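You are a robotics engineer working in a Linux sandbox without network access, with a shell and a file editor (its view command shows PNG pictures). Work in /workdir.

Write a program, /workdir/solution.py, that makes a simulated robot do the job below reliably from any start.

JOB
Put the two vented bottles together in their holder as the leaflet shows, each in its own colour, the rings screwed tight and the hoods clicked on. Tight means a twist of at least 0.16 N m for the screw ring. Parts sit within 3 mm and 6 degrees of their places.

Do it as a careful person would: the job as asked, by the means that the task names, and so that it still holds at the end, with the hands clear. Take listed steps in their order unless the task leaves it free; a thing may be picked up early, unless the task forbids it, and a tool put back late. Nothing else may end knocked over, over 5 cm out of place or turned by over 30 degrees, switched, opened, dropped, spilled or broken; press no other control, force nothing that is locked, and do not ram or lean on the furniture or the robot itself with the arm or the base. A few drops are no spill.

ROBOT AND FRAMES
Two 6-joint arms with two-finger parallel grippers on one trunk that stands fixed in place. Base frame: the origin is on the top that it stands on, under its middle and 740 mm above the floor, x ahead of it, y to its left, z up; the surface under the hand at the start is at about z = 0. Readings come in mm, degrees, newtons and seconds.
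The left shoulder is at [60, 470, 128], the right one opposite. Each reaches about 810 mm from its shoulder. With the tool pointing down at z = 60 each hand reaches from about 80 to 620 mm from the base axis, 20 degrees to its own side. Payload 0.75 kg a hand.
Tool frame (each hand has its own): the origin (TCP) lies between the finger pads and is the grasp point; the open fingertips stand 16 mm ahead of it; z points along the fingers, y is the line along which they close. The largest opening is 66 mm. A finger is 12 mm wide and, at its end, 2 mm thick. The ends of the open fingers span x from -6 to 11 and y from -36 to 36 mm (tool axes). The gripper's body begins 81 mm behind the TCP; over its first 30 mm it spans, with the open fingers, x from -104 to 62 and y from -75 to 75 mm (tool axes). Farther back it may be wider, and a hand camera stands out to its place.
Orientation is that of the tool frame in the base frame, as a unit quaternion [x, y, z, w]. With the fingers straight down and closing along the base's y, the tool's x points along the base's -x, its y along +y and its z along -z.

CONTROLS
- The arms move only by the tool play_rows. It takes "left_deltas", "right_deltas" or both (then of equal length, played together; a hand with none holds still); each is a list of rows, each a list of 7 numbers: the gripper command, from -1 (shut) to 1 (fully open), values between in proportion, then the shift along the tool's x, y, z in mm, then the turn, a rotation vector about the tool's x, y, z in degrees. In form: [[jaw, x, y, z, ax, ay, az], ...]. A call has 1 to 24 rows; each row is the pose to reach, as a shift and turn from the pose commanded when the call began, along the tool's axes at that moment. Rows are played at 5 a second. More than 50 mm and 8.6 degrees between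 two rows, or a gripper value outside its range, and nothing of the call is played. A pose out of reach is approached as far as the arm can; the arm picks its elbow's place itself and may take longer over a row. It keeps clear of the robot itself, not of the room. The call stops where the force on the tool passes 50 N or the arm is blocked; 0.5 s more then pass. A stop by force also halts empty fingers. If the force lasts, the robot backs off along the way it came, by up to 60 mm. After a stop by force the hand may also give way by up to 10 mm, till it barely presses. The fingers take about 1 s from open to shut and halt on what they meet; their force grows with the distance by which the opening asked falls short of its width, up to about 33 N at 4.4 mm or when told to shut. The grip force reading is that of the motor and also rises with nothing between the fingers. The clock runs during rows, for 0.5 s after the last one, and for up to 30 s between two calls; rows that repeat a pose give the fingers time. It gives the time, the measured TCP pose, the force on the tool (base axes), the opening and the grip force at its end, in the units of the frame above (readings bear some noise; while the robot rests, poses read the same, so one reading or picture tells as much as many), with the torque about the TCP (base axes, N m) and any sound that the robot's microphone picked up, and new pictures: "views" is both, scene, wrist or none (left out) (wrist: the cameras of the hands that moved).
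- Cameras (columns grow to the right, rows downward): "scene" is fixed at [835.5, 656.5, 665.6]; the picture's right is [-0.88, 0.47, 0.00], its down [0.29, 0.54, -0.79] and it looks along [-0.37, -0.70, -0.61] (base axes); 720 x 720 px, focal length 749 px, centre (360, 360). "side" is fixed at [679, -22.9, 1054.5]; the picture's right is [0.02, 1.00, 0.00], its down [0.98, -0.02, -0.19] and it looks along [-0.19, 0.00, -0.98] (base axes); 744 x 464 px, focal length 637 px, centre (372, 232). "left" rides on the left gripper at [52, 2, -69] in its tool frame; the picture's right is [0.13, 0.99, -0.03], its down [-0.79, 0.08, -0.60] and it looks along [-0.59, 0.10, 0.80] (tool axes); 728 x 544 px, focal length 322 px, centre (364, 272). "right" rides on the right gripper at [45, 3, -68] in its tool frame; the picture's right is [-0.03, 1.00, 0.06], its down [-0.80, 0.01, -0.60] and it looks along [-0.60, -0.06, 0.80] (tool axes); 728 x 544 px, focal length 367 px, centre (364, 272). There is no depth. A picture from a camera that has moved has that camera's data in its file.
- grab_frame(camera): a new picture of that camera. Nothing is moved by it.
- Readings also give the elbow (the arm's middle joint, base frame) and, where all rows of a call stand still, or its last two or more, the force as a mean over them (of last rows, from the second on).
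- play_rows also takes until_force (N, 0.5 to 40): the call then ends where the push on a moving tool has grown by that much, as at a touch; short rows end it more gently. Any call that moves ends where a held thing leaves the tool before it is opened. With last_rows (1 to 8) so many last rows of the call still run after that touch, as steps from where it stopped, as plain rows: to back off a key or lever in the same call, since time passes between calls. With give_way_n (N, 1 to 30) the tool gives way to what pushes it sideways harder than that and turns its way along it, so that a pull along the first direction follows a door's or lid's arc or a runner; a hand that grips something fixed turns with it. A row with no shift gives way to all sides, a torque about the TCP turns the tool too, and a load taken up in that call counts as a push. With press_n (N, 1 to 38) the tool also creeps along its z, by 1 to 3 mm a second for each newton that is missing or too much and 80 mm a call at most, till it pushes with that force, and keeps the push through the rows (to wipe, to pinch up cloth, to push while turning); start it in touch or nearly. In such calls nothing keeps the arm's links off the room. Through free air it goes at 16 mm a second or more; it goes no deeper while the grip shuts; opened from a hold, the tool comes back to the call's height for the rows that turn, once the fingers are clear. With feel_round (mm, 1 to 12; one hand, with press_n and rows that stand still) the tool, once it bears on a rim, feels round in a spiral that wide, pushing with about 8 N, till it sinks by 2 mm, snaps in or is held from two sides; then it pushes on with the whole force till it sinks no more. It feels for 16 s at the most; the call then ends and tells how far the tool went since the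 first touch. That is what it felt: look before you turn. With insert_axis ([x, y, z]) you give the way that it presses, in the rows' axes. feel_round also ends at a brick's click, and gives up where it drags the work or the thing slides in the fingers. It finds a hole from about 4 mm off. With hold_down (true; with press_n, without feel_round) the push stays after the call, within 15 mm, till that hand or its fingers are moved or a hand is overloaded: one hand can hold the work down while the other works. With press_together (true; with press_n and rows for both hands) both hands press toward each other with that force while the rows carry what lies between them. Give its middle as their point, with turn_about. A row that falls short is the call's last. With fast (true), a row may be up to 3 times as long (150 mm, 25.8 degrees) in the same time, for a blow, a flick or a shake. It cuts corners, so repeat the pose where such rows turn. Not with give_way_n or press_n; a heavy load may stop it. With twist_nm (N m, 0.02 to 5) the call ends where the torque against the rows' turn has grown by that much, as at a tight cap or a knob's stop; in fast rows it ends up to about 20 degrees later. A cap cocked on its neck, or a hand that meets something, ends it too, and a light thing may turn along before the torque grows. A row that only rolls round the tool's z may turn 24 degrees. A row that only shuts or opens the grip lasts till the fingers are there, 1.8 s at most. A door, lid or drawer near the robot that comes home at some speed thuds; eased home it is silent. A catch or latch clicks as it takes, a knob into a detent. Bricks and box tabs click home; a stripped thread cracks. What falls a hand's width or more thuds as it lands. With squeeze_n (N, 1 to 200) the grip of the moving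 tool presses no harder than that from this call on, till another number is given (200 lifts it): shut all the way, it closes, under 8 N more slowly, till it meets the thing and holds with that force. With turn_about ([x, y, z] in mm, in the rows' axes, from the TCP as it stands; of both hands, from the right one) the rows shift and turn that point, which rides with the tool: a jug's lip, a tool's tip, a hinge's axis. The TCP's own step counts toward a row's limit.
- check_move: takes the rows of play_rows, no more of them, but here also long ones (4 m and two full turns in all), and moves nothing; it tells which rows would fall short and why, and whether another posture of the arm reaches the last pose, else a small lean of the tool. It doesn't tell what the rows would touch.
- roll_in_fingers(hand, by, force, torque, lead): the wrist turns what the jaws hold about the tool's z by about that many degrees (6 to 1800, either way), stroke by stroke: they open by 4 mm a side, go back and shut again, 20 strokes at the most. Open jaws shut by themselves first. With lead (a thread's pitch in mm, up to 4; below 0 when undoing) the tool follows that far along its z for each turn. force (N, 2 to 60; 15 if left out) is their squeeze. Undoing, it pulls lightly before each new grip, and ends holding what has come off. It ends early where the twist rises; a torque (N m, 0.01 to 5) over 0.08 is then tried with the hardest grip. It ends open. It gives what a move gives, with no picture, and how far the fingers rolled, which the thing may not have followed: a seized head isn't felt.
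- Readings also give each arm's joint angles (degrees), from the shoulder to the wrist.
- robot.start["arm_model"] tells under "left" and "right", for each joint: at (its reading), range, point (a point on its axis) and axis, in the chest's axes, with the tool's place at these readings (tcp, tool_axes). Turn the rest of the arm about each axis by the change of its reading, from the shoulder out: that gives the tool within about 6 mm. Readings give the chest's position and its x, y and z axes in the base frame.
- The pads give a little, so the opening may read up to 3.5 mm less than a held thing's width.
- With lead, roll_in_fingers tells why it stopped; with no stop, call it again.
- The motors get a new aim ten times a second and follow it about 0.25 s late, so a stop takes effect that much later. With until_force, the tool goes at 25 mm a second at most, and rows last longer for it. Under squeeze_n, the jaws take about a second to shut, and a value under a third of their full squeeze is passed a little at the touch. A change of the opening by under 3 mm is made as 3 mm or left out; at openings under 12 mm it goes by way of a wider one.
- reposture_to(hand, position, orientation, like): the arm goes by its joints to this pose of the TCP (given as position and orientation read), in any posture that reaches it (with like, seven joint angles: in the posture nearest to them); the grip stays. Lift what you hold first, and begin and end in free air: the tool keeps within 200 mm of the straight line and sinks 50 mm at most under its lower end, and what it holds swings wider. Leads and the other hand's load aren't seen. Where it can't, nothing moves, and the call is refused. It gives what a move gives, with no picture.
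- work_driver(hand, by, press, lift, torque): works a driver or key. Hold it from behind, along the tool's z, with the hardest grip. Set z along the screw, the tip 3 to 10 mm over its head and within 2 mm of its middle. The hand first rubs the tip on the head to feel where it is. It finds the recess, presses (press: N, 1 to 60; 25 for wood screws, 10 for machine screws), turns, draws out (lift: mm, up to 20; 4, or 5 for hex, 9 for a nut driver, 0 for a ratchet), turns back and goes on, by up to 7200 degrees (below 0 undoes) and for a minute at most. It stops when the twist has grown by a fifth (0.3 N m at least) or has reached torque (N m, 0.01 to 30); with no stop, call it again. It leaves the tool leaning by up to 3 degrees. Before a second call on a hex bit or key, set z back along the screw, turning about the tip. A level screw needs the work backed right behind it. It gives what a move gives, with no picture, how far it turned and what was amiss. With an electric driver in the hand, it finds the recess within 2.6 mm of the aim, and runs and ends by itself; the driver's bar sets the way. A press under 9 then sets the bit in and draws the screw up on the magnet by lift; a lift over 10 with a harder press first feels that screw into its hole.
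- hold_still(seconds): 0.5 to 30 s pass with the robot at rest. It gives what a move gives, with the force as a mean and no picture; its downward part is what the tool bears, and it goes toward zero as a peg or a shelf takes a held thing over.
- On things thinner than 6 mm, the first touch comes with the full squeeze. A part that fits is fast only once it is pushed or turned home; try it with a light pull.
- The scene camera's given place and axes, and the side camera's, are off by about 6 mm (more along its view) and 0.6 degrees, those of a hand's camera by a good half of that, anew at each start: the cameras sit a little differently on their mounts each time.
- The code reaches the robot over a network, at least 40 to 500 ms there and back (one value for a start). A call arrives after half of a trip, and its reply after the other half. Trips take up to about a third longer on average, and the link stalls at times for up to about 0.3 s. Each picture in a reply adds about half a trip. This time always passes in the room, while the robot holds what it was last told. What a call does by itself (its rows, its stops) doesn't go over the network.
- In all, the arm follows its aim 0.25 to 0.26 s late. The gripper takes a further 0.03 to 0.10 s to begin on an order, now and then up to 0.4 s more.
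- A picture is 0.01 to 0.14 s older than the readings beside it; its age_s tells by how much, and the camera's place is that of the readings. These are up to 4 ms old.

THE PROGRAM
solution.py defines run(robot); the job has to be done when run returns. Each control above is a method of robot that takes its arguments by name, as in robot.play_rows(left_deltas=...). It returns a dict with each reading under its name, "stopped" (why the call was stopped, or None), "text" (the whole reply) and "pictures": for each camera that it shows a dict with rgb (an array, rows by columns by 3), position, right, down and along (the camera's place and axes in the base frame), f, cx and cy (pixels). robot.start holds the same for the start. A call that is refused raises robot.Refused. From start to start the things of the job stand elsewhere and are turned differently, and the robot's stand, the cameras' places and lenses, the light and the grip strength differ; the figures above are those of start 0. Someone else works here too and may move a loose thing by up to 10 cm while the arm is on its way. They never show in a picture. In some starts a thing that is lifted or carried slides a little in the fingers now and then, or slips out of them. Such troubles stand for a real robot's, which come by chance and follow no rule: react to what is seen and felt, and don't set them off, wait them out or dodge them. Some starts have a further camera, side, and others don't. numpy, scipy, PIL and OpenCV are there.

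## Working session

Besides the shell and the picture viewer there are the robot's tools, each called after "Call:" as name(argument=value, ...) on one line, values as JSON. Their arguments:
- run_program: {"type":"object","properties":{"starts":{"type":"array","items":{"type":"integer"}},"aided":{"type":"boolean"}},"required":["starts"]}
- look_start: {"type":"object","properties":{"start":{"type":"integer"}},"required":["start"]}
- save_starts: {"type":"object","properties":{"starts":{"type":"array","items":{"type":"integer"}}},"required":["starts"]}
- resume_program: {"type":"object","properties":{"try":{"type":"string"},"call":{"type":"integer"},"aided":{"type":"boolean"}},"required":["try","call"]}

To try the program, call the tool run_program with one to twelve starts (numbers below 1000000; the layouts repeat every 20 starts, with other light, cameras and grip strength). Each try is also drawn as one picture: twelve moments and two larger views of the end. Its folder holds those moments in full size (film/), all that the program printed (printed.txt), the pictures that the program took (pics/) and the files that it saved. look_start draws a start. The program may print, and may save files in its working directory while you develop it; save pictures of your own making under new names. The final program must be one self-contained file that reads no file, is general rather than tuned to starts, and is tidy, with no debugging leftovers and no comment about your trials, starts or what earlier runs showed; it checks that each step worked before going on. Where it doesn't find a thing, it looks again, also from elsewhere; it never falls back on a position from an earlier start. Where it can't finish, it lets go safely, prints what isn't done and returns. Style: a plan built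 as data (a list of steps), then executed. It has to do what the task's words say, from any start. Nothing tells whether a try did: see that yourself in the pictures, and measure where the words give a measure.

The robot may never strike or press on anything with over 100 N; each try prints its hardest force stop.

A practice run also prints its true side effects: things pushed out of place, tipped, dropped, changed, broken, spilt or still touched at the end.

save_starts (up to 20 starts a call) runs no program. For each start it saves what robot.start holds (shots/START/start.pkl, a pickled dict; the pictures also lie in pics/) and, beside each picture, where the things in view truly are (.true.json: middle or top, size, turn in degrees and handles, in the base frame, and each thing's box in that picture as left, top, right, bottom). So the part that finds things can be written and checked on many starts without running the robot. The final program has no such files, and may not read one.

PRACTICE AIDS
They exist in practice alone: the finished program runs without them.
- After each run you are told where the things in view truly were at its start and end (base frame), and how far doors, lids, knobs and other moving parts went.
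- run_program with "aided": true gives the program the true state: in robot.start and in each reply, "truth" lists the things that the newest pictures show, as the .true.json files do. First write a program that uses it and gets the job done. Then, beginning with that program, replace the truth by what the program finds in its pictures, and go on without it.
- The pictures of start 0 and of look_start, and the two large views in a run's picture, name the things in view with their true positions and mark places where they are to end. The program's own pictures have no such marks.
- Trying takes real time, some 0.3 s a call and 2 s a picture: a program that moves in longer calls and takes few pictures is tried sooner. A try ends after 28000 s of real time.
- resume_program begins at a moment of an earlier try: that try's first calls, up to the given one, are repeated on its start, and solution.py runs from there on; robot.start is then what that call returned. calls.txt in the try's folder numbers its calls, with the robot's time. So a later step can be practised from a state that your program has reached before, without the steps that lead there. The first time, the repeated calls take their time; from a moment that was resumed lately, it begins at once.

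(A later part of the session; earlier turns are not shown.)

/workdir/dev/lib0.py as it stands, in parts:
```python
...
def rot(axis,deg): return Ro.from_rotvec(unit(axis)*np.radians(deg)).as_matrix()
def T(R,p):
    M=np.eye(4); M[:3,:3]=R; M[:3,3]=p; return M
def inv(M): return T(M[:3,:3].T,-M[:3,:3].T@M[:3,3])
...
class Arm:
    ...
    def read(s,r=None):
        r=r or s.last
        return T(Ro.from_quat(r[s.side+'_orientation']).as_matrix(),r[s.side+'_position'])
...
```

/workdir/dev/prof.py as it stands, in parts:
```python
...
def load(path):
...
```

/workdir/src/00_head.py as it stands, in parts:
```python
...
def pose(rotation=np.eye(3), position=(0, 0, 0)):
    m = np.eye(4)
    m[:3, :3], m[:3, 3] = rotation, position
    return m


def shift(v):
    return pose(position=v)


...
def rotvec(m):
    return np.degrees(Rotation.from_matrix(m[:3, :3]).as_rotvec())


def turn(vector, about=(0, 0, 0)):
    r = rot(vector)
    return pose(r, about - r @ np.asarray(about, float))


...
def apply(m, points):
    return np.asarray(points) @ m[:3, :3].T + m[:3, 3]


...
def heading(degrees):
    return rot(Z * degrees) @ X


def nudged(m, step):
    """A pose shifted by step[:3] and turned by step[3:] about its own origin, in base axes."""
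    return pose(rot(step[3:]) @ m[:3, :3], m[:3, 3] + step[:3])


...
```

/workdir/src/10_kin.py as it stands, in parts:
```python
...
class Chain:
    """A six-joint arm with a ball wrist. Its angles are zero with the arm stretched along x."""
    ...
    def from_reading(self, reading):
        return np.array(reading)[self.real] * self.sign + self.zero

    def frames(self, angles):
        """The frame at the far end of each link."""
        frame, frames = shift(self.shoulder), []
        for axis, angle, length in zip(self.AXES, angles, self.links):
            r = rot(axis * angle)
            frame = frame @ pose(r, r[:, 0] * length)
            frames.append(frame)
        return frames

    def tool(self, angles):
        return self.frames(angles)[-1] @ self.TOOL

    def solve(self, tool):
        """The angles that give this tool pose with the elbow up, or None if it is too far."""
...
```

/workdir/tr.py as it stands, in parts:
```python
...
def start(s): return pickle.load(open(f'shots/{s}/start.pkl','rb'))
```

```bash
cd /workdir; cat > dev/kerr.py <<'E'
from prof import *
from scipy.optimize import least_squares
np.set_printoptions(precision=2,suppress=True,linewidth=200)
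D=pickle.load(open('dev/prof.pkl','rb'))
def grav(ch,a):
    F=ch.frames(a); sh=ch.shoulder; el=F[1][:3,3]; wr=F[2][:3,3]; T_=F[5]@ch.TOOL
    ms=[(1,.8,(sh+el)/2),(2,.8,(el+wr)/2),(4,.3,apply(T_,[0,0,-160])),(5,.6,apply(T_,[-10,0,-100]))]
    o=[sh,sh,el,wr,wr,wr]
    return np.array([sum(m*np.cross(p-o[j],-Z)@(F[j][:3,:3]@ch.AXES[j]) for k,m,p in ms if k>=j)*.00981 for j in range(6)])
for s,O,Vs,model in D:
  for side in('left','right'):
    ch=Chain(model[side],np.array([0,0,128.])); vs=[]
    for v in Vs:
        if v['side']!=side: continue
        sd=np.sqrt(np.diag(np.linalg.inv(v['H']+np.eye(6)*1e-6))); v['sd']=sd
        if sd[:3].max()<.8 and np.mean(np.concatenate([p[2] for p in v['pts']]))>.12: vs.append(v); v['a']=ch.solve(v['read']); v['g']=grav(ch,v['a'])
    vs=[v for v in vs if abs(v['a']-ch.from_reading(v['q'])).max()<30]
    print(side,len(vs),'fk err',np.abs([gap(ch.tool(ch.from_reading(v['q'])),v['read']) for v in vs]).max(0),ch.upper.round(1),ch.fore.round(1),ch.hand.round(1))
    for name,use in [('off+cam',[0,1]),('tool',[2]),('off+tool',[0,2]),('off+flex+cam',[0,1,3]),('off+flex+tool',[0,2,3]),('+base',[0,2,3,4]),('+play',[0,2,3,4,5])]:
        sig=np.array([[3]*6,[3,3,3,.4,.4,.4],[6,6,6,4,4,4],[.01,.3,.5,1,1,1],[4,4,4,.5,.5,.5],[.5]*6])*np.array([1 if i in use else 1e-6 for i in range(6)])[:,None]
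        def res(x,full=False):
            x=x.reshape(6,6); p=x*sig; out=[]
            for v in vs:
                a=v['a']; Tt=shift(p[4,:3])@turn(p[4,3:],ch.shoulder)@ch.tool(a+p[0]+p[3]*v['g']+p[5]*np.tanh(v['g']/.05))@inv(ch.tool(a))@v['read']
                mount=inv(v['read'])@v['C0']; K=pose(rot(p[2,3:]),p[2,:3])@nudged(mount,p[1])
                out.append(gap(Tt,v['C']@inv(K)))
            if full: return np.array(out)
            return np.r_[(np.array(out)/[.5,.5,.5,.15,.15,.15]).ravel(),x.ravel()]
        x=least_squares(res,np.zeros(36),loss='soft_l1',max_nfev=12).x; r=res(x,1)
        print('  %-14s'%name,np.median(abs(r),0)*1.48, *( (x.reshape(6,6)*sig)[use] if name in('off+flex+tool',) else []))
E
time python3 dev/kerr.py
```

```text
left 17 fk err [0.56 0.65 0.68 0.12 0.16 0.14] 305.9 299.9 199.7
  off+cam        [1.37 0.24 0.35 0.1  0.12 0.05]
  tool           [2.23 1.88 0.38 1.23 0.64 0.91]
  off+tool       [1.11 0.94 0.36 0.1  0.11 0.05]
  off+flex+cam   [1.44 0.39 0.4  0.1  0.13 0.06]
  off+flex+tool  [2.19 1.21 0.47 0.16 0.12 0.08] [ 1.51 -0.9   0.56 -4.24 -0.21  0.11] [ 3.28 -2.59 -1.73  0.11  0.    0.22] [ 0.    0.02  0.06  0.02  0.06 -0.  ]
  +base          [0.43 0.17 0.21 0.13 0.09 0.1 ]
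  +play          [0.4  0.2  0.23 0.1  0.06 0.07]
right 17 fk err [0.52 0.81 0.63 0.13 0.13 0.16] 305.9 300.0 199.7
  off+cam        [1.82 1.76 0.77 0.11 0.19 0.07]
  tool           [2.81 3.31 0.6  0.75 0.87 0.91]
  off+tool       [0.69 0.64 0.33 0.13 0.21 0.12]
  off+flex+cam   [2.03 1.75 2.04 0.42 0.21 0.29]
  off+flex+tool  [0.92 1.3  0.64 0.11 0.14 0.05] [ 1.22 -0.3   0.02 -2.76 -0.29  0.24] [-1.21 -1.89 -1.01  0.07 -0.12  0.43] [-0.    0.01 -0.01 -0.    0.02  0.  ]
  +base          [1.8  1.5  1.55 0.2  0.1  0.18]
  +play          [1.88 1.45 1.8  0.25 0.12 0.21]
left 6 fk err [0.46 0.45 0.52 0.11 0.1  0.08] 305.9 300.0 199.8
  off+cam        [1.33 1.11 2.19 0.26 0.14 0.16]
  tool           [2.36 1.89 0.82 0.28 0.99 1.47]
  off+tool       [1.56 1.04 2.32 0.26 0.13 0.14]
  off+flex+cam   [0.46 1.2  0.73 0.17 0.1  0.19]
  off+flex+tool  [0.65 1.02 0.75 0.12 0.14 0.19] [-1.44 -1.29  0.71  3.72 -1.63  0.25] [-5.16 -1.    2.62 -0.2   0.06  0.4 ] [-0.    0.09  0.06  0.01  0.28  0.  ]
  +base          [0.51 0.77 0.14 0.1  0.1  0.06]
  +play          [0.52 0.75 0.28 0.09 0.1  0.06]
right 17 fk err [0.4  0.52 0.73 0.16 0.19 0.13] 305.9 299.9 199.7
  off+cam        [0.41 0.94 0.68 0.1  0.15 0.08]
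  tool           [0.73 1.78 1.62 1.79 0.76 0.28]
  off+tool       [0.43 0.92 0.68 0.1  0.14 0.08]
  off+flex+cam   [0.42 0.94 0.64 0.11 0.14 0.08]
  off+flex+tool  [0.46 0.94 0.63 0.11 0.15 0.08] [-0.33 -1.4   0.72  1.38 -1.68  0.36] [-3.6  -3.66  3.84 -0.04 -0.28  0.65] [ 0.    0.04  0.12  0.48  0.02 -0.05]
  +base          [0.28 0.28 0.48 0.06 0.13 0.03]
  +play          [0.31 0.18 0.43 0.06 0.09 0.03]
left 15 fk err [0.64 0.46 0.67 0.19 0.13 0.13] 305.8 300.1 199.8
  off+cam        [0.6  0.25 1.12 0.1  0.19 0.09]
  tool           [1.48 2.05 1.1  0.9  0.26 0.23]
  off+tool       [0.58 0.27 1.12 0.11 0.19 0.09]
  off+flex+cam   [0.45 0.28 0.31 0.14 0.16 0.08]
  off+flex+tool  [0.44 0.28 0.31 0.14 0.16 0.08] [ 0.06  1.53 -1.48  0.7   1.03  1.07] [-4.57 -1.45 -2.46  0.32 -0.16  2.  ] [-0.   -0.1   0.21  0.12 -0.41  0.06]
  +base          [0.4  0.14 0.28 0.1  0.23 0.04]
  +play          [0.51 0.2  0.3  0.07 0.2  0.05]
right 17 fk err [0.52 0.48 0.59 0.16 0.15 0.13] 305.9 300.0 199.8
  off+cam        [0.6  0.69 1.29 0.21 0.22 0.06]
  tool           [1.31 1.63 1.57 0.28 0.4  0.13]
  off+tool       [0.58 0.7  1.28 0.21 0.22 0.06]
  off+flex+cam   [0.59 0.54 0.83 0.23 0.13 0.06]
  off+flex+tool  [0.61 0.54 0.81 0.23 0.14 0.06] [-0.15  0.88  0.63 -0.27  0.93  1.12] [ 2.42 -3.15 -4.34  0.13  0.12  2.11] [-0.   -0.03 -0.32 -1.32  0.05 -0.01]
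  +base          [0.59 0.29 0.59 0.11 0.05 0.07]
  +play          [0.58 0.31 0.64 0.08 0.05 0.06]
real	0m58.749s
user	0m58.830s
sys	0m0.080s
```

```bash
cd /workdir; python3 - <<'E'
s=open('dev/kerr.py').read()
s=s.replace("[('off+cam',[0,1]),('tool',[2]),('off+tool',[0,2]),('off+flex+cam',[0,1,3]),('off+flex+tool',[0,2,3]),('+base',[0,2,3,4]),('+play',[0,2,3,4,5])]","[('off+cam+base',[0,1,4]),('+flex',[0,1,3,4]),('+play',[0,1,3,4,5])]")
s=s.replace("x=least_squares(res,np.zeros(36),loss='soft_l1',max_nfev=12).x; r=res(x,1)","""x=np.zeros(36)
        for _ in range(3):
            r0=res(x); J=np.array([(res(x+e*1e-3)-r0)*1e3 for e in np.eye(36)]).T; w=np.ones(len(r0))
            for _ in range(6):
                d=-np.linalg.solve(J.T@(J*w[:,None]),J.T@(r0*w)); w=1/(1+(r0+J@d)**2/4); w[-36:]=1
            x+=d
        r=res(x,1)""").replace("[4,4,4,.5,.5,.5]","[15,15,15,.5,.5,.5]").replace("('off+flex+tool',)","('+flex',)").replace("precision=2","precision=2,floatmode='fixed'")
s=s.replace("print(side,len(vs),'fk err'","0 and print(side,len(vs),'fk err'")
open('dev/kerr.py','w').write(s)
E
time python3 dev/kerr.py
```

```text
  off+cam+base   [0.15 0.21 0.13 0.05 0.05 0.03]
  +flex          [0.17 0.19 0.13 0.05 0.06 0.03] [ 1.28  0.36  0.90 -4.54 -0.92  0.18] [ 3.74 -4.51 -4.28  0.04 -0.01  0.08] [ 0.00 -0.01  0.01  0.16  0.09  0.07] [ 0.83  4.60  1.84 -0.20 -0.60  0.04]
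  +play          [0.17 0.18 0.12 0.05 0.06 0.04]
  off+cam+base   [0.37 0.46 0.22 0.09 0.11 0.06]
  +flex          [0.37 0.52 0.22 0.08 0.11 0.06] [ 0.99 -0.14 -0.62 -2.76 -0.41  0.48] [-1.03 -2.99 -3.95 -0.02 -0.14  0.05] [ 0.00  0.02  0.10  0.29  0.08 -0.03] [-2.16  1.29 -2.29 -0.13 -0.01  0.03]
  +play          [0.40 0.50 0.23 0.08 0.13 0.05]
  off+cam+base   [0.54 0.58 0.23 0.11 0.26 0.06]
  +flex          [0.38 0.69 0.13 0.09 0.09 0.04] [-1.02 -0.39 -0.88  3.10 -1.17  1.10] [-5.14 -0.05  0.69 -0.19  0.09  0.02] [ 0.00  0.03  0.17 -0.21  0.75  0.02] [-3.50 -0.78 -4.64  0.38 -0.33 -0.03]
  +play          [0.32 0.64 0.09 0.08 0.06 0.04]
  off+cam+base   [0.28 0.25 0.40 0.06 0.08 0.04]
  +flex          [0.30 0.21 0.26 0.06 0.10 0.03] [-0.39 -0.49 -0.13  1.18 -1.32  0.89] [-3.17 -3.14  2.36  0.04 -0.27  0.06] [ 0.00  0.04  0.01  0.38  0.34 -0.03] [-4.50 -0.41 -1.48  0.29  0.13 -0.01]
  +play          [0.28 0.20 0.27 0.06 0.07 0.03]
  off+cam+base   [0.45 0.23 0.34 0.08 0.26 0.03]
  +flex          [0.45 0.18 0.27 0.08 0.28 0.04] [-0.28  0.20 -0.02  0.85  0.79  2.62] [-4.63 -1.11  0.63  0.29 -0.16  0.06] [ 0.00 -0.01  0.08  0.29  0.28  0.03] [ 4.12 -0.32  2.20 -0.11  0.09 -0.01]
  +play          [0.56 0.23 0.27 0.06 0.25 0.05]
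  off+cam+base   [0.33 0.16 0.42 0.12 0.11 0.05]
  +flex          [0.41 0.21 0.49 0.10 0.08 0.05] [ 0.22 -0.20  0.81 -0.48  1.10  3.49] [ 1.95 -2.81 -3.26  0.21  0.07  0.11] [ 0.00 -0.02 -0.20 -0.23  0.13  0.02] [ 4.17 -0.72 -1.71  0.08  0.34  0.01]
  +play          [0.42 0.20 0.53 0.09 0.08 0.04]
real	0m7.615s
user	0m7.705s
sys	0m0.108s
```

```bash
cd /workdir
cat > dev/e2.py <<'E'
import pickle
def run(robot):
    rng=np.random.default_rng(1); out=[]
    side='right'; ch=Chain(robot.start['arm_model'][side],np.array(robot.start['chest position']))
    D=np.diag([-1.,1,-1])
    def aim(y,t): return rot(Z*y)@rot(-Y*t)@D
    cmd=pose(aim(20,10),[380,-330,280])
    r=robot.reposture_to(hand=side,position=cmd[:3,3].tolist(),orientation=Rotation.from_matrix(cmd[:3,:3]).as_quat().tolist())
    q=ch.solve(cmd); out.append((q,r))
    def go(q1,n=None,rest=2):
        nonlocal q,cmd
        n=n or int(max(1,np.ceil(abs(q1-q).max()/3.5)))
        rows=[]
        for i in range(1,n+1):
            d=inv(cmd)@ch.tool(q+(q1-q)*i/n); rows.append([1,*d[:3,3].tolist(),*rotvec(d).tolist()])
        r=robot.play_rows(right_deltas=rows+[rows[-1]]*rest); q=q1; cmd=ch.tool(q); r.pop('truth',0); out.append((q,r))
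        if 'reach' in r['text']: print('reach')
    for p,y,t in [([380,-330,250],20,10),([560,-300,200],20,20),([660,-400,200],5,35),([300,-470,200],0,0)]:
        q0=ch.solve(pose(aim(y,t),p)); go((q+q0)/2); go(q0)
        for i in range(12): go(q0+rng.normal(size=6)*(2 if i<6 else .7))
        for d in (-2,-1.8,-1.6,-1.4,-1.2,-1,-.8,-.6,-.4,-.2,0,.1,.2,.3,.3): go(q0+d*np.array([1,1,-1,1,1,1]))
        r=robot.hold_still(seconds=5); out.append((q,r))
    pickle.dump((robot.start['arm_model'],out),open('log.pkl','wb'))
E
cat src/00_head.py src/10_kin.py dev/e2.py > solution.py
```

```text
(no output)
```

Call:
run_program(starts=[0,7])

```text
start 0: the program ran to its end; ended at 188 s after 121 calls; force stops 0; side effects: none; picture: runs/004_start0/film.png
truly, at the start (base frame, mm): twin bottle holder middle [401.0, -3.0, 16.0], turned 92.0 degrees; vented bottle middle [432.0, -402.0, 53.0], turned 85.0 degrees; vent tube middle [399.0, -286.0, 47.0], turned -90.0 degrees; latex teat middle [416.0, -212.0, 24.0], turned -33.0 degrees; vented bottle middle [375.0, 376.0, 53.0], turned -94.0 degrees; vent tube middle [392.0, 269.0, 47.0], turned 108.0 degrees; latex teat middle [369.0, 196.0, 24.0], turned 92.0 degrees; screw ring middle [490.0, -233.0, 14.0], turned -124.0 degrees; bottle hood middle [483.0, -333.0, 24.0], turned 113.0 degrees; screw ring middle [471.0, 233.0, 14.0], turned -98.0 degrees; bottle hood middle [469.0, 374.0, 24.0], turned 67.0 degrees; leaflet middle [185.0, 54.0, 132.0], turned 89.0 degrees; bottle parts tray middle [411.0, 283.0, 24.0], turned 92.0 degrees; bottle parts tray middle [460.0, -300.0, 24.0], turned 95.0 degrees
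truly, at the end (base frame, mm): twin bottle holder middle [401.0, -3.0, 16.0], turned 92.0 degrees; vented bottle middle [432.0, -402.0, 53.0], turned 85.0 degrees; vent tube middle [399.0, -286.0, 47.0], turned -90.0 degrees; latex teat middle [416.0, -212.0, 24.0], turned -33.0 degrees; vented bottle middle [375.0, 376.0, 53.0], turned -94.0 degrees; vent tube middle [392.0, 269.0, 47.0], turned 108.0 degrees; latex teat middle [369.0, 196.0, 24.0], turned 92.0 degrees; screw ring middle [490.0, -233.0, 14.0], turned -124.0 degrees; bottle hood middle [483.0, -333.0, 24.0], turned 113.0 degrees; screw ring middle [471.0, 233.0, 14.0], turned -98.0 degrees; bottle hood middle [469.0, 374.0, 24.0], turned 67.0 degrees; leaflet middle [185.0, 54.0, 132.0], turned 89.0 degrees; bottle parts tray middle [411.0, 283.0, 24.0], turned 92.0 degrees; bottle parts tray middle [460.0, -300.0, 24.0], turned 95.0 degrees

start 7: the program ran to its end; ended at 166 s after 121 calls; force stops 0; side effects: none; picture: runs/004_start7/film.png
truly, at the start (base frame, mm): twin bottle holder middle [405.0, -65.0, 11.0], turned 92.0 degrees; vented bottle middle [384.0, -455.0, 46.0], turned 161.0 degrees; vent tube middle [430.0, -355.0, 40.0], turned -129.0 degrees; latex teat middle [408.0, -279.0, 18.0], turned 113.0 degrees; vented bottle middle [369.0, 313.0, 46.0], turned -130.0 degrees; vent tube middle [268.0, 299.0, 30.0], turned 146.0 degrees; latex teat middle [374.0, 138.0, 18.0], turned 92.0 degrees; screw ring middle [446.0, 161.0, 9.0], turned -169.0 degrees; bottle hood middle [442.0, 264.0, 18.0], turned 38.0 degrees; screw ring middle [482.0, -318.0, 9.0], turned 101.0 degrees; bottle hood middle [478.0, -445.0, 18.0], turned -124.0 degrees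; leaflet middle [184.0, -120.0, 128.0], turned 90.0 degrees; bottle parts tray middle [414.0, 221.0, 19.0], turned 92.0 degrees; bottle parts tray middle [455.0, -376.0, 19.0], turned 85.0 degrees
truly, at the end (base frame, mm): twin bottle holder middle [405.0, -65.0, 11.0], turned 92.0 degrees; vented bottle middle [384.0, -455.0, 46.0], turned 161.0 degrees; vent tube middle [430.0, -355.0, 40.0], turned -129.0 degrees; latex teat middle [408.0, -279.0, 18.0], turned 113.0 degrees; vented bottle middle [369.0, 313.0, 46.0], turned -130.0 degrees; vent tube middle [268.0, 299.0, 30.0], turned 146.0 degrees; latex teat middle [374.0, 138.0, 18.0], turned 92.0 degrees; screw ring middle [446.0, 161.0, 9.0], turned -169.0 degrees; bottle hood middle [442.0, 264.0, 18.0], turned 38.0 degrees; screw ring middle [482.0, -318.0, 9.0], turned 101.0 degrees; bottle hood middle [478.0, -445.0, 18.0], turned -124.0 degrees; bottle parts tray middle [414.0, 221.0, 19.0], turned 92.0 degrees; bottle parts tray middle [455.0, -376.0, 19.0], turned 85.0 degrees; leaflet middle [184.0, -120.0, 128.0], turned 90.0 degrees
```

```bash
cd /workdir; python3 -c "import matplotlib; print(matplotlib.__version__)"; cat > dev/a2.py <<'E'
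from prof import *
np.set_printoptions(precision=2,suppress=True,linewidth=200,floatmode='fixed')
for st in (0,7):
    m,out=pickle.load(open(f'runs/004_start{st}/log.pkl','rb')); ch=Chain(m['right'],np.array([0,0,128.]))
    Q=np.array([o[0] for o in out]); Rd=[pose(Rotation.from_quat(o[1]['right_orientation']).as_matrix(),o[1]['right_position']) for o in out]
    A_=np.array([(ch.solve(r)+ch.from_reading(o[1]['right_joint angles']))/2 for r,o in zip(Rd,out)])
    TAU=[]
    for a,o in zip(A_,out):
        J=np.array([gap(ch.tool(a),ch.tool(a+e*.01))*100 for e in np.eye(6)]).T; J[:3]*=180/np.pi/1000
        TAU.append(J.T@np.r_[o[1].get('right_mean force',o[1]['right_wrist_force']),o[1]['right_ft_torque']])
    TAU=np.array(TAU); E=A_-Q
    if st==0:
      for i in range(31,61): print(i,'dq',(Q[i]-Q[i-1])[[0,1,2,4]],'moved',(A_[i]-A_[i-1])[[0,1,2,4]],'err',E[i],'tau',TAU[i,:3])
    for b in range(4):
        sl=slice(2+30*b,31+30*b); print(st,b,'q',Q[sl][0][:5].round())
        print('   lo',np.percentile(E[sl],8,0),'hi',np.percentile(E[sl],92,0),'K',np.array([np.polyfit(E[sl,j],TAU[sl,j],1)[0] for j in range(5)]))
E
python3 dev/a2.py
```

```text
31 dq [ -2.87  14.20 -12.83  -6.52] moved [ -2.59  14.22 -13.00  -6.01] err [ 0.11  0.31  0.96  0.28  0.46 -0.05] tau [0.35 0.78 2.35]
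32 dq [ -2.87  14.20 -12.83  -6.52] moved [ -2.77  14.39 -12.78  -6.84] err [ 0.21  0.50  1.02 -0.05  0.14  0.04] tau [0.22 1.00 2.68]
33 dq [-1.62  1.50  0.51 -0.69] moved [-1.62  1.70 -0.15 -0.57] err [ 0.22  0.70  0.36 -0.17  0.26  0.46] tau [0.25 0.14 1.21]
34 dq [ 1.40 -2.40  1.04 -2.57] moved [ 0.81 -1.18  0.69 -2.68] err [-0.38  1.91  0.01  0.05  0.15 -0.42] tau [-0.32 -0.17 -2.08]
35 dq [ 1.99  2.25 -2.83  4.15] moved [ 2.17  1.07 -2.10  4.20] err [-0.19  0.73  0.74  0.06  0.19 -0.19] tau [-0.24  0.84  2.72]
36 dq [-0.02 -0.85  1.09  1.22] moved [ 0.04 -0.08  0.34  1.45] err [-0.13  1.50 -0.01  0.09  0.43  0.32] tau [ 0.16 -0.05 -0.87]
37 dq [-2.03 -0.45 -2.66 -3.41] moved [-1.74 -0.11 -1.65 -3.46] err [ 0.16  1.83  1.00 -0.21  0.38 -0.47] tau [0.21 1.69 1.29]
38 dq [ 0.03  1.27  5.29 -0.45] moved [-0.00  0.33  3.72 -0.34] err [ 0.13  0.89 -0.57  0.24  0.49 -0.09] tau [ 0.30 -1.26 -1.25]
39 dq [ 1.48 -1.42 -2.92  1.62] moved [ 1.11 -0.32 -1.53  1.36] err [-0.24  1.98  0.82 -0.02  0.23 -0.18] tau [0.01 1.71 1.21]
40 dq [-1.20  0.09 -0.02 -0.59] moved [-0.70  0.03 -0.46  0.06] err [ 0.26  1.92  0.37 -0.06  0.88 -0.06] tau [0.18 1.43 1.31]
41 dq [ 1.04 -1.08 -1.23  2.51] moved [ 0.48 -0.99 -0.86  2.16] err [-0.31  2.00  0.74  0.06  0.54  0.12] tau [-0.16  1.74  1.30]
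42 dq [-1.94  1.48  1.14 -2.03] moved [-1.65 -0.01  0.36 -2.01] err [-0.01  0.51 -0.04  0.22  0.55 -0.41] tau [ 0.05 -1.15 -1.37]
43 dq [ 0.59 -0.22  0.46  0.02] moved [ 0.36 -0.01  0.41 -0.22] err [-0.24  0.72 -0.09 -0.03  0.31  0.49] tau [-0.28 -0.99 -1.22]
44 dq [ 0.29 -0.98 -0.64  0.19] moved [0.01 0.00 0.02 0.02] err [-0.52  1.70  0.57  0.14  0.15 -0.17] tau [-0.21  0.33 -0.90]
45 dq [-2.00 -1.21  2.77 -1.96] moved [-1.52 -0.90  2.03 -1.78] err [-0.03  2.01 -0.16  0.25  0.33  0.05] tau [ 0.06 -0.34 -2.55]
46 dq [ 0.20  0.20 -0.20  0.20] moved [-0.01 -0.01  0.21 -0.20] err [-0.24  1.81  0.25 -0.10 -0.07 -0.20] tau [-0.23 -0.30 -2.37]
47 dq [ 0.20  0.20 -0.20  0.20] moved [ 0.09 -0.06  0.02  0.30] err [-0.35  1.54  0.47 -0.08  0.03 -0.28] tau [-0.23  0.41 -0.34]
48 dq [ 0.20  0.20 -0.20  0.20] moved [ 0.31 -0.02  0.04  0.12] err [-0.24  1.33  0.72 -0.16 -0.05 -0.19] tau [ 0.12  0.19 -0.71]
49 dq [ 0.20  0.20 -0.20  0.20] moved [ 0.32  0.00 -0.05  0.37] err [-0.12  1.13  0.87 -0.35  0.12 -0.00] tau [-0.31  0.92  1.30]
50 dq [ 0.20  0.20 -0.20  0.20] moved [-0.01 -0.02  0.05 -0.06] err [-0.33  0.91  1.12 -0.07 -0.13 -0.20] tau [-0.29  0.85  1.16]
51 dq [ 0.20  0.20 -0.20  0.20] moved [ 0.22  0.00 -0.23  0.32] err [-0.31  0.71  1.09 -0.19 -0.02 -0.09] tau [-0.30  0.64  1.82]
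52 dq [ 0.20  0.20 -0.20  0.20] moved [ 0.30  0.02 -0.13  0.04] err [-0.20  0.53  1.16 -0.23 -0.18 -0.00] tau [-0.19  0.80  2.26]
53 dq [ 0.20  0.20 -0.20  0.20] moved [ 0.19  0.34 -0.65  0.66] err [-0.22  0.67  0.71 -0.00  0.28 -0.04] tau [-0.37  0.68  1.83]
54 dq [ 0.20  0.20 -0.20  0.20] moved [ 0.13  0.20 -0.28  0.44] err [-0.29  0.67  0.63 -0.03  0.52 -0.19] tau [-0.10  0.16  1.46]
55 dq [ 0.20  0.20 -0.20  0.20] moved [ 0.30 -0.02  0.03 -0.12] err [-0.19  0.45  0.86 -0.24  0.20  0.02] tau [-0.24  0.24  1.31]
56 dq [ 0.10  0.10 -0.10  0.10] moved [ 0.28  0.08 -0.13  0.14] err [-0.01  0.43  0.83 -0.15  0.25  0.14] tau [-0.12 -0.16  0.92]
57 dq [ 0.10  0.10 -0.10  0.10] moved [-0.02  0.11  0.04 -0.03] err [-0.14  0.44  0.97 -0.23  0.11  0.02] tau [-0.02  0.64  2.16]
58 dq [ 0.10  0.10 -0.10  0.10] moved [0.12 0.03 0.08 0.05] err [-0.12  0.37  1.14 -0.35  0.06  0.04] tau [-0.24  1.05  2.80]
59 dq [0.00 0.00 0.00 0.00] moved [0.00 0.00 0.00 0.00] err [-0.12  0.37  1.14 -0.35  0.06  0.04] tau [-0.28  0.96  2.78]
60 dq [0.00 0.00 0.00 0.00] moved [0.00 0.00 0.00 0.00] err [-0.12  0.37  1.14 -0.35  0.06  0.04] tau [-0.19  1.02  2.80]
0 0 q [ 24.00 -87.00  85.00  -1.00  83.00]
   lo [-0.33  0.06  0.16 -0.41 -0.13 -0.19] hi [0.29 1.12 1.40 0.20 0.29 0.13] K [ 0.50 -0.17  2.96  0.28 -3.38]
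0 1 q [ 19.00 -58.00  59.00   1.00  70.00]
   lo [-0.34  0.38 -0.08 -0.35 -0.06 -0.38] hi [0.20 1.96 1.14 0.20 0.53 0.27] K [ 0.79  0.22  2.95  0.19 -0.77]
0 2 q [  7.00 -52.00  53.00  -1.00  54.00]
   lo [-0.33  0.46  0.18 -0.40 -0.14 -0.39] hi [0.20 1.88 1.23 0.16 0.73 0.25] K [0.39 0.16 2.18 0.09 1.41]
0 3 q [   0.00 -101.00  107.00    0.00   85.00]
   lo [-0.34  0.07  0.10 -0.27 -0.24 -0.26] hi [0.27 0.87 1.17 0.06 0.21 0.16] K [ 0.40 -0.51  2.99  0.66  0.09]
7 0 q [ 24.00 -87.00  85.00  -1.00  83.00]
   lo [-0.50  0.06  0.13 -0.31 -0.23 -0.44] hi [0.41 1.13 1.28 0.18 0.22 0.45] K [ 0.42 -0.18  3.05  0.34 -2.25]
7 1 q [ 19.00 -58.00  59.00   1.00  70.00]
   lo [-0.39  0.25  0.50 -0.26 -0.45 -0.26] hi [0.30 1.77 1.49 0.19 0.37 0.40] K [ 0.67  0.13  2.40  0.20 -0.03]
7 2 q [  7.00 -52.00  52.00  -1.00  54.00]
   lo [-0.48  0.38  0.22 -0.34 -0.01 -0.57] hi [0.18 1.84 1.39 0.31 0.33 0.10] K [0.58 0.18 3.15 0.19 0.43]
7 3 q [   0.00 -101.00  106.00    0.00   85.00]
   lo [-0.42 -0.05  0.17 -0.31 -0.38 -0.38] hi [0.33 0.93 1.30 0.12 0.06 0.27] K [ 0.39 -0.30  2.71  0.37 -0.87]Traceback (most recent call last):
  File "<string>", line 1, in <module>
    import matplotlib; print(matplotlib.__version__)
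    ^^^^^^^^^^^^^^^^^
ModuleNotFoundError: No module named 'matplotlib'
```

```bash
cd /workdir
cat > src/20_arm.py <<'E'

# ---------------------------------------------------------------- arms

OPEN = 66.0
TIP = 16.0
DOWN = np.diag([-1.0, 1.0, -1.0])


class Trouble(Exception):
    """A step did not work out."""


def pointing(toward, lean=0.0, roll=0.0):
    """Tool axes with the fingers leaning from straight down toward a heading."""
    return rot(Z * toward) @ rot(-Y * lean) @ DOWN @ rot(Z * roll)


def between(a, b, part):
    return nudged(a, gap(a, b) * part)


def eased(count):
    return (1 - np.cos(np.linspace(0, np.pi, count + 1)[1:])) / 2


class Arm:
    """One arm. It speaks of true poses, and makes up for its joints' offsets, sag and friction."""

    # Spread of the unknown errors: joint offsets, the pose of the foot, the pose of the camera.
    ERROR_SPREAD = np.array([1.2, 1, 1, 3, 2, 2.5, 4, 4, 4, 0.3, 0.3, 0.3, 4, 4, 4, 0.3, 0.3, 0.3])

    def __init__(self, robot, side):
        self.robot, self.side = robot, side
        self.chain = Chain(robot.start["arm_model"][side], np.array(robot.start["chest position"]))
        self.errors = np.zeros(18)
        self.trim = np.zeros((2, 6))
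        self.opening = OPEN
        self.held = self.in_hand = None
        self.note(robot.start)
        self.aim = self.angles - self.band(self.angles).mean(0)

    def note(self, reply):
        self.reply = reply
        self.read = pose(Rotation.from_quat(self.reading("orientation")).as_matrix(),
                         self.reading("position"))
        told, solved = self.chain.from_reading(self.reading("joint angles")), self.chain.solve(self.read)
        self.angles = solved if solved is not None and abs(solved - told).max() < 1.5 else told

    def reading(self, name):
        return self.reply[f"{self.side}_{name}"]

    def foot(self, errors):
        return shift(errors[6:9]) @ turn(errors[9:12], self.chain.shoulder)

    def tool_at(self, angles, errors=None):
        errors = self.errors if errors is None else errors
        return self.foot(errors) @ self.chain.tool(angles + errors[:6])

    @property
    def tool(self):
        return self.tool_at(self.angles)

    def angles_for(self, tool):
        """The joint angles for a true tool pose, or None unless they are well inside their ranges."""
        angles = self.chain.solve(inv(self.foot(self.errors)) @ tool)
        if angles is None:
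            return None
        angles -= self.errors[:6]
        low = np.maximum(self.chain.low + 4, [-150, -150, 16, -120, 10, -180])
        high = np.minimum(self.chain.high - 4, [150, 20, 150, 120, 108, 180])
        return angles if (angles > low).all() and (angles < high).all() else None

    def bearing(self, point):
        offset = point[:2] - self.chain.shoulder[:2]
        return float(np.degrees(np.arctan2(offset[1], offset[0])))

    def band(self, angles):
        """Where the joints come to rest against their aim, after rising (row 0) or falling (row 1)."""
        upper, fore = np.cos(np.radians([angles[1], angles[1] + angles[2]]))
        load = upper + fore
        return self.trim + [[-0.28, 0.54 * load - 0.45, 0.15 * fore, -0.2, -0.1, -0.2],
                            [0.25, 1.3 * load - 0.15, 1.15 * fore, 0.15, 0.3, 0.2]]

    def jump(self, angles):
        """Goes by the joints, which also tells anew what the motors aim at."""
        target = self.chain.tool(angles)
        self.note(self.robot.reposture_to(
            hand=self.side, position=target[:3, 3].tolist(), like=self.chain.to_reading(angles),
            orientation=Rotation.from_matrix(target[:3, :3]).as_quat().tolist()))
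        self.aim = angles

    def play(self, aims, **options):
        """Plays one row for each set of joint aims. Tells why they were cut short, if they were."""
        for first in range(0, len(aims), 24):
            chunk, origin = aims[first:first + 24], inv(self.chain.tool(self.aim))
            steps = [origin @ self.chain.tool(aim) for aim in chunk]
            rows = [[2 * self.opening / OPEN - 1, *s[:3, 3].tolist(), *rotvec(s).tolist()] for s in steps]
            self.note(self.robot.play_rows(**{f"{self.side}_deltas": rows}, **options))
            self.aim = chunk[-1]
            if self.reply["stopped"] or "out of reach" in self.reply["text"]:
                return self.reply["stopped"] or "out of reach"
        return None

    def follow(self, path, rest=1, **options):
        """Brings the joints along a list of angles, aiming past each by what friction holds back."""
        start = reached = self.angles
        lead, way, aims = self.aim - start, np.zeros(6, int), []
        for angles in path:
            moving = abs(angles - reached) > [0.04, 0.04, 0.06, 0.15, 0.12, 0.3]
            way = np.where(moving, angles < reached, way)
            reached = np.where(moving, angles, reached)
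            lead = np.where(moving, -self.band(angles)[way, range(6)], lead)
            aims.append(reached + lead)
        cut = self.play(aims + aims[-1:] * rest, **options)
        return cut, way, abs(reached - start) > 0

    def line(self, target, step=25.0, start=None):
        """Joint angles along the straight way to a pose, or None where it leaves the reach."""
        start = self.tool if start is None else start
        way = gap(start, target)
        count = int(np.ceil(1.57 * max(norm(way[:3]) / step, norm(way[3:]) / 6.0, 0.1)))
        path = [self.angles_for(nudged(start, way * part)) for part in eased(count)]
        return None if any(angles is None for angles in path) else path

    def move(self, target, step=25.0, free=True, **options):
        """Goes straight to a pose. In free air, what is left over teaches the friction band."""
        path = self.line(target, step)
        if path is None:
            raise Trouble("a pose is out of reach")
        cut, way, moved = self.follow(path, **options)
        if free and not cut:
            miss = np.clip(self.angles - path[-1], -0.5, 0.5)
            self.trim[way, range(6)] = np.clip(self.trim[way, range(6)] + 0.6 * miss * moved, -0.8, 0.8)
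        return cut

    def settle(self, target, within=0.6, tries=6):
        """Goes to a pose in free air, and corrects until the readings agree with it."""
        for _ in range(tries):
            self.move(target)
            if norm(gap(self.tool, target) * [1, 1, 0.6, 0.7, 0.7, 0.2]) < within:
                break

    def grip(self, opening, **options):
        self.opening = float(np.clip(opening, 0, OPEN))
        self.play([self.aim], **options)
        return self.reading("width")

E
python3 - <<'E'
p='/workdir/src/10_kin.py'; s=open(p).read()
s=s.replace('''    def frames(self''','''    def to_reading(self, angles):
        reading = np.zeros(7)
        reading[self.real] = (angles - self.zero) * self.sign
        return reading.tolist()

    def frames(self''')
open(p,'w').write(s)
s=open('/workdir/dev/kerr.py').read()
s=s.replace("[('off+cam+base',[0,1,4]),('+flex',[0,1,3,4]),('+play',[0,1,3,4,5])]","[('off+cam+base',[0,1,4])]").replace("[15,15,15,.5,.5,.5]","[4,4,4,.3,.3,.3]")
s=s.replace("for s,O,Vs,model in D:","CAL={}\nfor st,(s,O,Vs,model) in zip((0,5,10),D):")+"        CAL[st,side]=(x.reshape(6,6)*sig)[[0,4,1]].ravel()\npickle.dump(CAL,open('dev/cal.pkl','wb'))\n"
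open('/workdir/dev/kerr2.py','w').write(s)
E
python3 dev/kerr2.py
cat > dev/harness.py <<'E'
import pickle,os,re,traceback
np.set_printoptions(precision=1,suppress=True,linewidth=200,floatmode='fixed')
ST=int(re.search(r'start(\d+)',os.getcwd()).group(1)); LOGF=open('my.txt','w')
def say(*a): print(*a,file=LOGF,flush=True)
class Spy:
    def __init__(s,robot): s.r=robot; s.start=robot.start; s.Refused=robot.Refused; s.log=[('start',{},robot.start)]
    def __getattr__(s,name):
        def f(**k):
            r=getattr(s.r,name)(**k); s.log.append((name,k,r))
            ex=[l for l in r['text'].split('\n') if not l.startswith(('left_','right_','chest','t:','left joints','right joints','taken'))]
            if ex or r['stopped']: say('   #',len(s.log)-1,name,ex,r['stopped'])
            return r
        return f
def run(robot):
    spy=Spy(robot)
    try: experiment(spy)
    except Exception: say(traceback.format_exc())
    pickle.dump(spy.log,open('log.pkl','wb'))
def arms_for(robot):
    CAL=pickle.load(open('/workdir/dev/cal.pkl','rb')); A={}
    for side in('left','right'): A[side]=Arm(robot,side); A[side].errors=CAL[ST,side]
    return A
def near(things,name,p): return min((t for t in things if t['name'].endswith(name)),key=lambda t:norm(np.array(t['centre'])[:2]-p[:2]))
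def tell(robot,label,names,p,cam='side'):
    tr=robot.grab_frame(camera=cam)['truth']
    say(len(robot.log)-1,label,*['%s %s y%d t%d;'%(n,np.array(t['centre']).astype(int),t['yaw'],t['tilt']) for n in names if any(u['name'].endswith(n) for u in tr) for t in [near(tr,n,p)]])
    return tr
E
cat > dev/e3.py <<'E'
def experiment(robot):
    A=arms_for(robot); a=A['right']; b=A['left']; tr=robot.start['truth']
    h=near(tr,'holder',Z); s=h['size'][0]/210; z0=0.2; u=heading(h['yaw']); u*=np.sign(u[1]); well=np.array([*h['centre'][:2],z0])-57*s*u
    a.jump(a.angles_for(pose(pointing(20,5),[400,-300,230])))
    b.jump(b.angles_for(pose(pointing(-60,30),[400,150,260])))
    b.move(pose(pointing(-105,25),[470,110,190]))
    for name,H,tipz,seat,sq in [('vented bottle',99,60,6,20),('tube',85.6,76,6+99-71.5,15),('teat',40,4.5,107.5,8),('ring',21,3,92,25)]:
        t=near(tr,name,np.array([450,-330])); p=np.array([*t['centre'][:2],z0+3.5])
        G=pose(pointing(a.bearing(p),0),p+Z*(tipz+TIP))
        a.move(pose(G[:3,:3],[*p[:2],190])); a.settle(shift(Z*45)@G); say(name,'hover err',gap(shift(Z*45)@G,a.tool),len(robot.log))
        a.move(shift(Z*15)@G,8); a.settle(G); say('at',gap(G,a.tool),len(robot.log))
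        w=a.grip(0,squeeze_n=sq); w2=a.grip(0); say('width',w,w2,a.reading('grasp_force'),gap(G,a.tool)); G1=a.tool
        tell(robot,'gripped',[name],p,'right')
        up=max(150+tipz*.9,0)+TIP; lean=12
        a.move(pose(G[:3,:3],[*p[:2],up]))
        tr2=tell(robot,'lifted',[name],p,'right'); say('tool',a.tool[:3,3],'in hand',apply(inv(a.tool),near(tr2,name,p)['centre']))
        P=pose(pointing(a.bearing(well),0),well+Z*(seat+tipz+TIP))
        clear={'vented bottle':34,'tube':76,'teat':18,'ring':60}[name]
        a.move(pose(pointing(a.bearing(well),lean),[*(well[:2]-[25,30]),P[2,3]+clear+15]))
        if name=='tube':
            a.move(turn(-heading(a.bearing(well)+90)*10,well+Z*105)@shift(Z*clear)@P); clear=30
        a.settle(shift(Z*clear)@P); tell(robot,'hover',[name,'vented bottle'],well,'right'); tell(robot,'hover',[name],well,'left')
        for dz in [d for d in (40,24,14,8,4,0,-4,-8) if d<clear-3]:
            a.move(shift(Z*dz)@P,6,free=dz>12); say('  dz',dz,gap(P,a.tool),np.array(a.reading('wrist_force')))
        tell(robot,'down',[name,'vented bottle','holder'],well,'left')
        if name=='ring': break
        a.move(a.tool,free=False); a.grip(w+12,squeeze_n=200); a.move(shift(Z*25)@P,8); a.grip(OPEN)
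        a.move(pose(pointing(a.bearing(well),lean),[*(well[:2]-[25,30]),200]))
        tell(robot,'left',[name,'vented bottle','holder'],well,'right'); tell(robot,'left',[name],well,'left')
E
cat > build.sh <<'E'
#!/bin/bash
cd /workdir
if [ -z "$1" ]; then cat src/*.py > solution.py; else cat src/*.py dev/harness.py dev/$1.py > solution.py; fi
python3 -m py_compile solution.py
E
chmod +x build.sh; ./build.sh e3
```

```text
  off+cam+base   [0.14 0.20 0.14 0.06 0.06 0.04]
  off+cam+base   [0.39 0.47 0.23 0.08 0.11 0.06]
  off+cam+base   [0.63 0.56 0.19 0.12 0.22 0.07]
  off+cam+base   [0.37 0.27 0.41 0.07 0.09 0.04]
  off+cam+base   [0.50 0.22 0.30 0.08 0.26 0.02]
  off+cam+base   [0.32 0.17 0.43 0.11 0.12 0.05]
```

Call:
run_program(starts=[0], aided=true)

```text
start 0: the program ran to its end; ended at 206 s after 139 calls; force stops 1, the hardest at 50 N; side effects: vb teat teal is still touched; picture: runs/005_start0/film.png
truly, at the start (base frame, mm): twin bottle holder middle [401.0, -3.0, 16.0], turned 92.0 degrees; vented bottle middle [432.0, -402.0, 53.0], turned 85.0 degrees; vent tube middle [399.0, -286.0, 47.0], turned -90.0 degrees; latex teat middle [416.0, -212.0, 24.0], turned -33.0 degrees; vented bottle middle [375.0, 376.0, 53.0], turned -94.0 degrees; vent tube middle [392.0, 269.0, 47.0], turned 108.0 degrees; latex teat middle [369.0, 196.0, 24.0], turned 92.0 degrees; screw ring middle [490.0, -233.0, 14.0], turned -124.0 degrees; bottle hood middle [483.0, -333.0, 24.0], turned 113.0 degrees; screw ring middle [471.0, 233.0, 14.0], turned -98.0 degrees; bottle hood middle [469.0, 374.0, 24.0], turned 67.0 degrees; leaflet middle [185.0, 54.0, 132.0], turned 89.0 degrees; bottle parts tray middle [411.0, 283.0, 24.0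], turned 92.0 degrees; bottle parts tray middle [460.0, -300.0, 24.0], turned 95.0 degrees
truly, at the end (base frame, mm): twin bottle holder middle [403.0, -1.0, 16.0], turned 93.0 degrees; vented bottle middle [406.0, -58.0, 58.0], turned 123.0 degrees; vent tube middle [406.0, -58.0, 78.0], turned -69.0 degrees; latex teat middle [406.0, -58.0, 127.0], turned -21.0 degrees; vented bottle middle [375.0, 376.0, 53.0], turned -94.0 degrees; vent tube middle [392.0, 269.0, 47.0], turned 108.0 degrees; latex teat middle [369.0, 196.0, 24.0], turned 92.0 degrees; screw ring middle [410.0, -244.0, 14.0], turned -124.0 degrees; bottle hood middle [482.0, -333.0, 24.0], turned 113.0 degrees; screw ring middle [471.0, 233.0, 14.0], turned -98.0 degrees; bottle hood middle [469.0, 374.0, 24.0], turned 67.0 degrees; leaflet middle [185.0, 54.0, 132.0], turned 89.0 degrees; bottle parts tray middle [411.0, 283.0, 24.0], turned 92.0 degrees; bottle parts tray middle [460.0, -300.0, 24.0], turned 95.0 degrees
```

```bash
cd /workdir; cat $(ls -d runs/* | tail -1)/my.txt
```

```text
vented bottle hover err [-0.1  0.4  0.5 -0.1 -0.1 -0.1] 9
at [ 0.1  0.1 -0.1  0.0 -0.3 -0.3] 11
width 51.0 51.0 17.8 [-1.9 -0.4 -1.4 -0.1  0.3 -0.1]
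13 gripped vented bottle [ 432 -402   53] y84 t0;
15 lifted vented bottle [ 433 -400  194] y85 t0;
tool [ 430.8 -400.7  219.3] in hand [-2.3  0.3 25.3]
19 hover vented bottle [405 -58  92] y125 t0; vented bottle [405 -58  92] y125 t0;
20 hover vented bottle [405 -58  92] y125 t0;
  dz 24 [-0.7 -1.0 23.3 -0.1  0.3  0.0] [1.6 2.0 1.6]
  dz 14 [-1.0 -1.2 13.7 -0.2  0.0 -0.2] [-0.2 -0.4  0.6]
  dz 8 [-0.2 -0.7  8.6 -0.4  0.2 -0.1] [-0.8 -1.8  2.0]
  dz 4 [ 0.1 -0.4  7.1 -0.3  0.0 -0.1] [ 1.0  1.3 -1.2]
  dz 0 [ 0.4  0.5  2.2  0.1 -0.0 -0.2] [ 0.8 -0.8  2.7]
  dz -4 [ 0.4  0.6  1.0  0.3 -0.2 -0.1] [ 3.6  2.5 10.9]
  dz -8 [ 0.4  0.5  1.0  0.4 -0.4 -0.1] [ 2.0  0.2 14.8]
28 down vented bottle [406 -57  58] y124 t0; vented bottle [406 -57  58] y124 t0; holder [403  -1  16] y93 t0;
34 left vented bottle [406 -58  58] y124 t0; vented bottle [406 -58  58] y124 t0; holder [403  -1  16] y93 t0;
35 left vented bottle [406 -58  58] y124 t0;
tube hover err [ 0.1 -0.4 -0.2  0.1  0.0 -0.3] 39
at [-0.8 -0.3 -0.0 -0.0  0.0 -0.1] 46
width 22.9 22.9 15.6 [-0.4  0.8  0.9  0.0 -0.2  0.3]
48 gripped tube [ 399 -285   47] y-90 t0;
50 lifted tube [ 399 -285  185] y-90 t0;
tool [ 399.1 -285.3  234.2] in hand [-0.3  0.4 49.2]
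54 hover tube [404 -59 106] y-68 t0; vented bottle [406 -58  58] y124 t0;
55 hover tube [404 -59 106] y-68 t0;
  dz 24 [-0.7  0.0 22.6 -0.2  0.2  0.2] [10.0 11.1  1.8]
  dz 14 [ 0.2  1.2 14.3  0.2 -0.0  0.2] [9.8 9.9 1.9]
  dz 8 [-0.5  0.3  8.0  0.1 -0.1  0.3] [ 9.3 10.3  2.8]
  dz 4 [-0.1  0.6  2.4  0.2 -0.0  0.3] [0.9 1.2 7.1]
  dz 0 [ 0.6  1.1  2.3  0.4 -0.2 -0.2] [ 4.6  6.0 11.0]
  dz -4 [ 0.9  1.3  2.0  0.8 -0.5 -0.3] [ 4.0  5.1 12.2]
  dz -8 [ 0.9  1.4  1.6  1.0 -0.8 -0.5] [ 3.3  3.6 14.0]
63 down tube [405 -58  78] y-69 t0; vented bottle [405 -58  58] y124 t0; holder [403  -1  16] y93 t0;
69 left tube [405 -58  79] y-69 t0; vented bottle [405 -58  58] y124 t0; holder [403  -1  16] y93 t0;
70 left tube [405 -58  79] y-69 t0;
teat hover err [-1.6 -0.5 -2.7 -0.2  0.5 -0.1] 78
at [-0.3 -0.0 -0.2 -0.2  0.1  0.0] 80
width 28.4 27.0 6.6 [-0.9 -1.2 -1.9 -0.1  0.3 -0.1]
82 gripped teat [ 416 -212   24] y-33 t0;
84 lifted teat [ 417 -211  171] y-33 t0;
tool [ 415.9 -212.0  169.7] in hand [-1.5  0.2 -1.3]
89 hover teat [405 -59 148] y-19 t0; vented bottle [405 -58  58] y124 t0;
90 hover teat [405 -59 148] y-19 t0;
  dz 14 [ 0.8 -0.5 14.3 -0.1  0.1 -0.1] [8.3 9.7 1.7]
  dz 8 [-0.3 -1.6  9.4  0.1 -0.1 -0.1] [4.2 3.8 1.2]
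  dz 4 [-0.2 -1.4  2.8 -0.0 -0.1 -0.0] [1.2 1.8 3.2]
  dz 0 [ 0.8 -0.1  0.8  0.1 -0.2 -0.1] [-7.7 -8.1 -2.4]
  dz -4 [ 0.8 -0.1  0.4  0.3 -0.3  0.1] [ 3.0  4.4 12.9]
  dz -8 [ 0.8 -0.2  0.5  0.4 -0.4  0.1] [ 3.9  3.6 15.0]
97 down teat [405 -59 130] y-19 t0; vented bottle [405 -59  58] y123 t0; holder [403  -1  16] y93 t0;
103 left teat [404 -59 130] y-20 t0; vented bottle [405 -59  58] y123 t0; holder [403  -1  16] y93 t0;
104 left teat [404 -59 130] y-20 t0;
ring hover err [-0.4  0.3 -0.9 -0.0  0.1 -0.3] 112
at [ 0.2  0.2 -0.1 -0.1 -0.2 -0.1] 117
width 0.0 0.0 24.6 [ 1.1 -1.1  0.9  0.0 -0.1 -0.4]
119 gripped ring [ 410 -244   14] y-124 t0;
121 lifted ring [ 410 -244   14] y-124 t0;
tool [ 489.7 -232.3  169.2] in hand [ 76.1  28.7 154.8]
129 hover ring [ 410 -244   14] y-124 t0; vented bottle [405 -59  58] y123 t0;
130 hover ring [ 410 -244   14] y-124 t0;
  dz 40 [ 0.2  0.2 49.2  0.6 -0.6  0.2] [7.8 8.7 7.4]
  dz 24 [ 1.3  1.0 43.6  2.0 -1.9  0.1] [ 3.4  5.1 18.8]
  dz 14 [ 1.7  1.2 40.8  2.4 -1.9  0.0] [-1.4 -2.7 19.9]
  dz 8 [ 2.5  2.0 38.7  2.8 -2.6  0.1] [-4.6 -5.1 26.6]
  dz 4 [ 2.9  2.3 39.1  3.3 -3.0  0.1] [-0.3 -0.9 28.2]
  dz 0 [ 3.5  2.7 38.8  3.6 -3.3  0.1] [-1.7 -2.2 28.8]
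   # 137 play_rows ['stops so far: 1, the hardest at 50 N', 'stopped in row 9 (right hand): the force on the tool passed its limit at 50 N (the readings are from after the stop); the commanded pose is now the measured one'] stopped in row 9 (right hand): the force on the tool passed its limit at 50 N (the readings are from after the stop); the commanded pose is now the measured one
  dz -4 [ 3.2  1.7 44.4  4.1 -3.6 -0.1] [-3.2 -2.7  5.7]
   # 138 play_rows ['stops so far: 1, the hardest at 50 N'] None
  dz -8 [ 3.9  2.5 48.8  5.1 -4.6 -0.0] [-4.2 -5.1  4.7]
139 down ring [ 410 -244   14] y-124 t0; vented bottle [406 -58  58] y123 t0; holder [403  -1  16] y93 t0;
```

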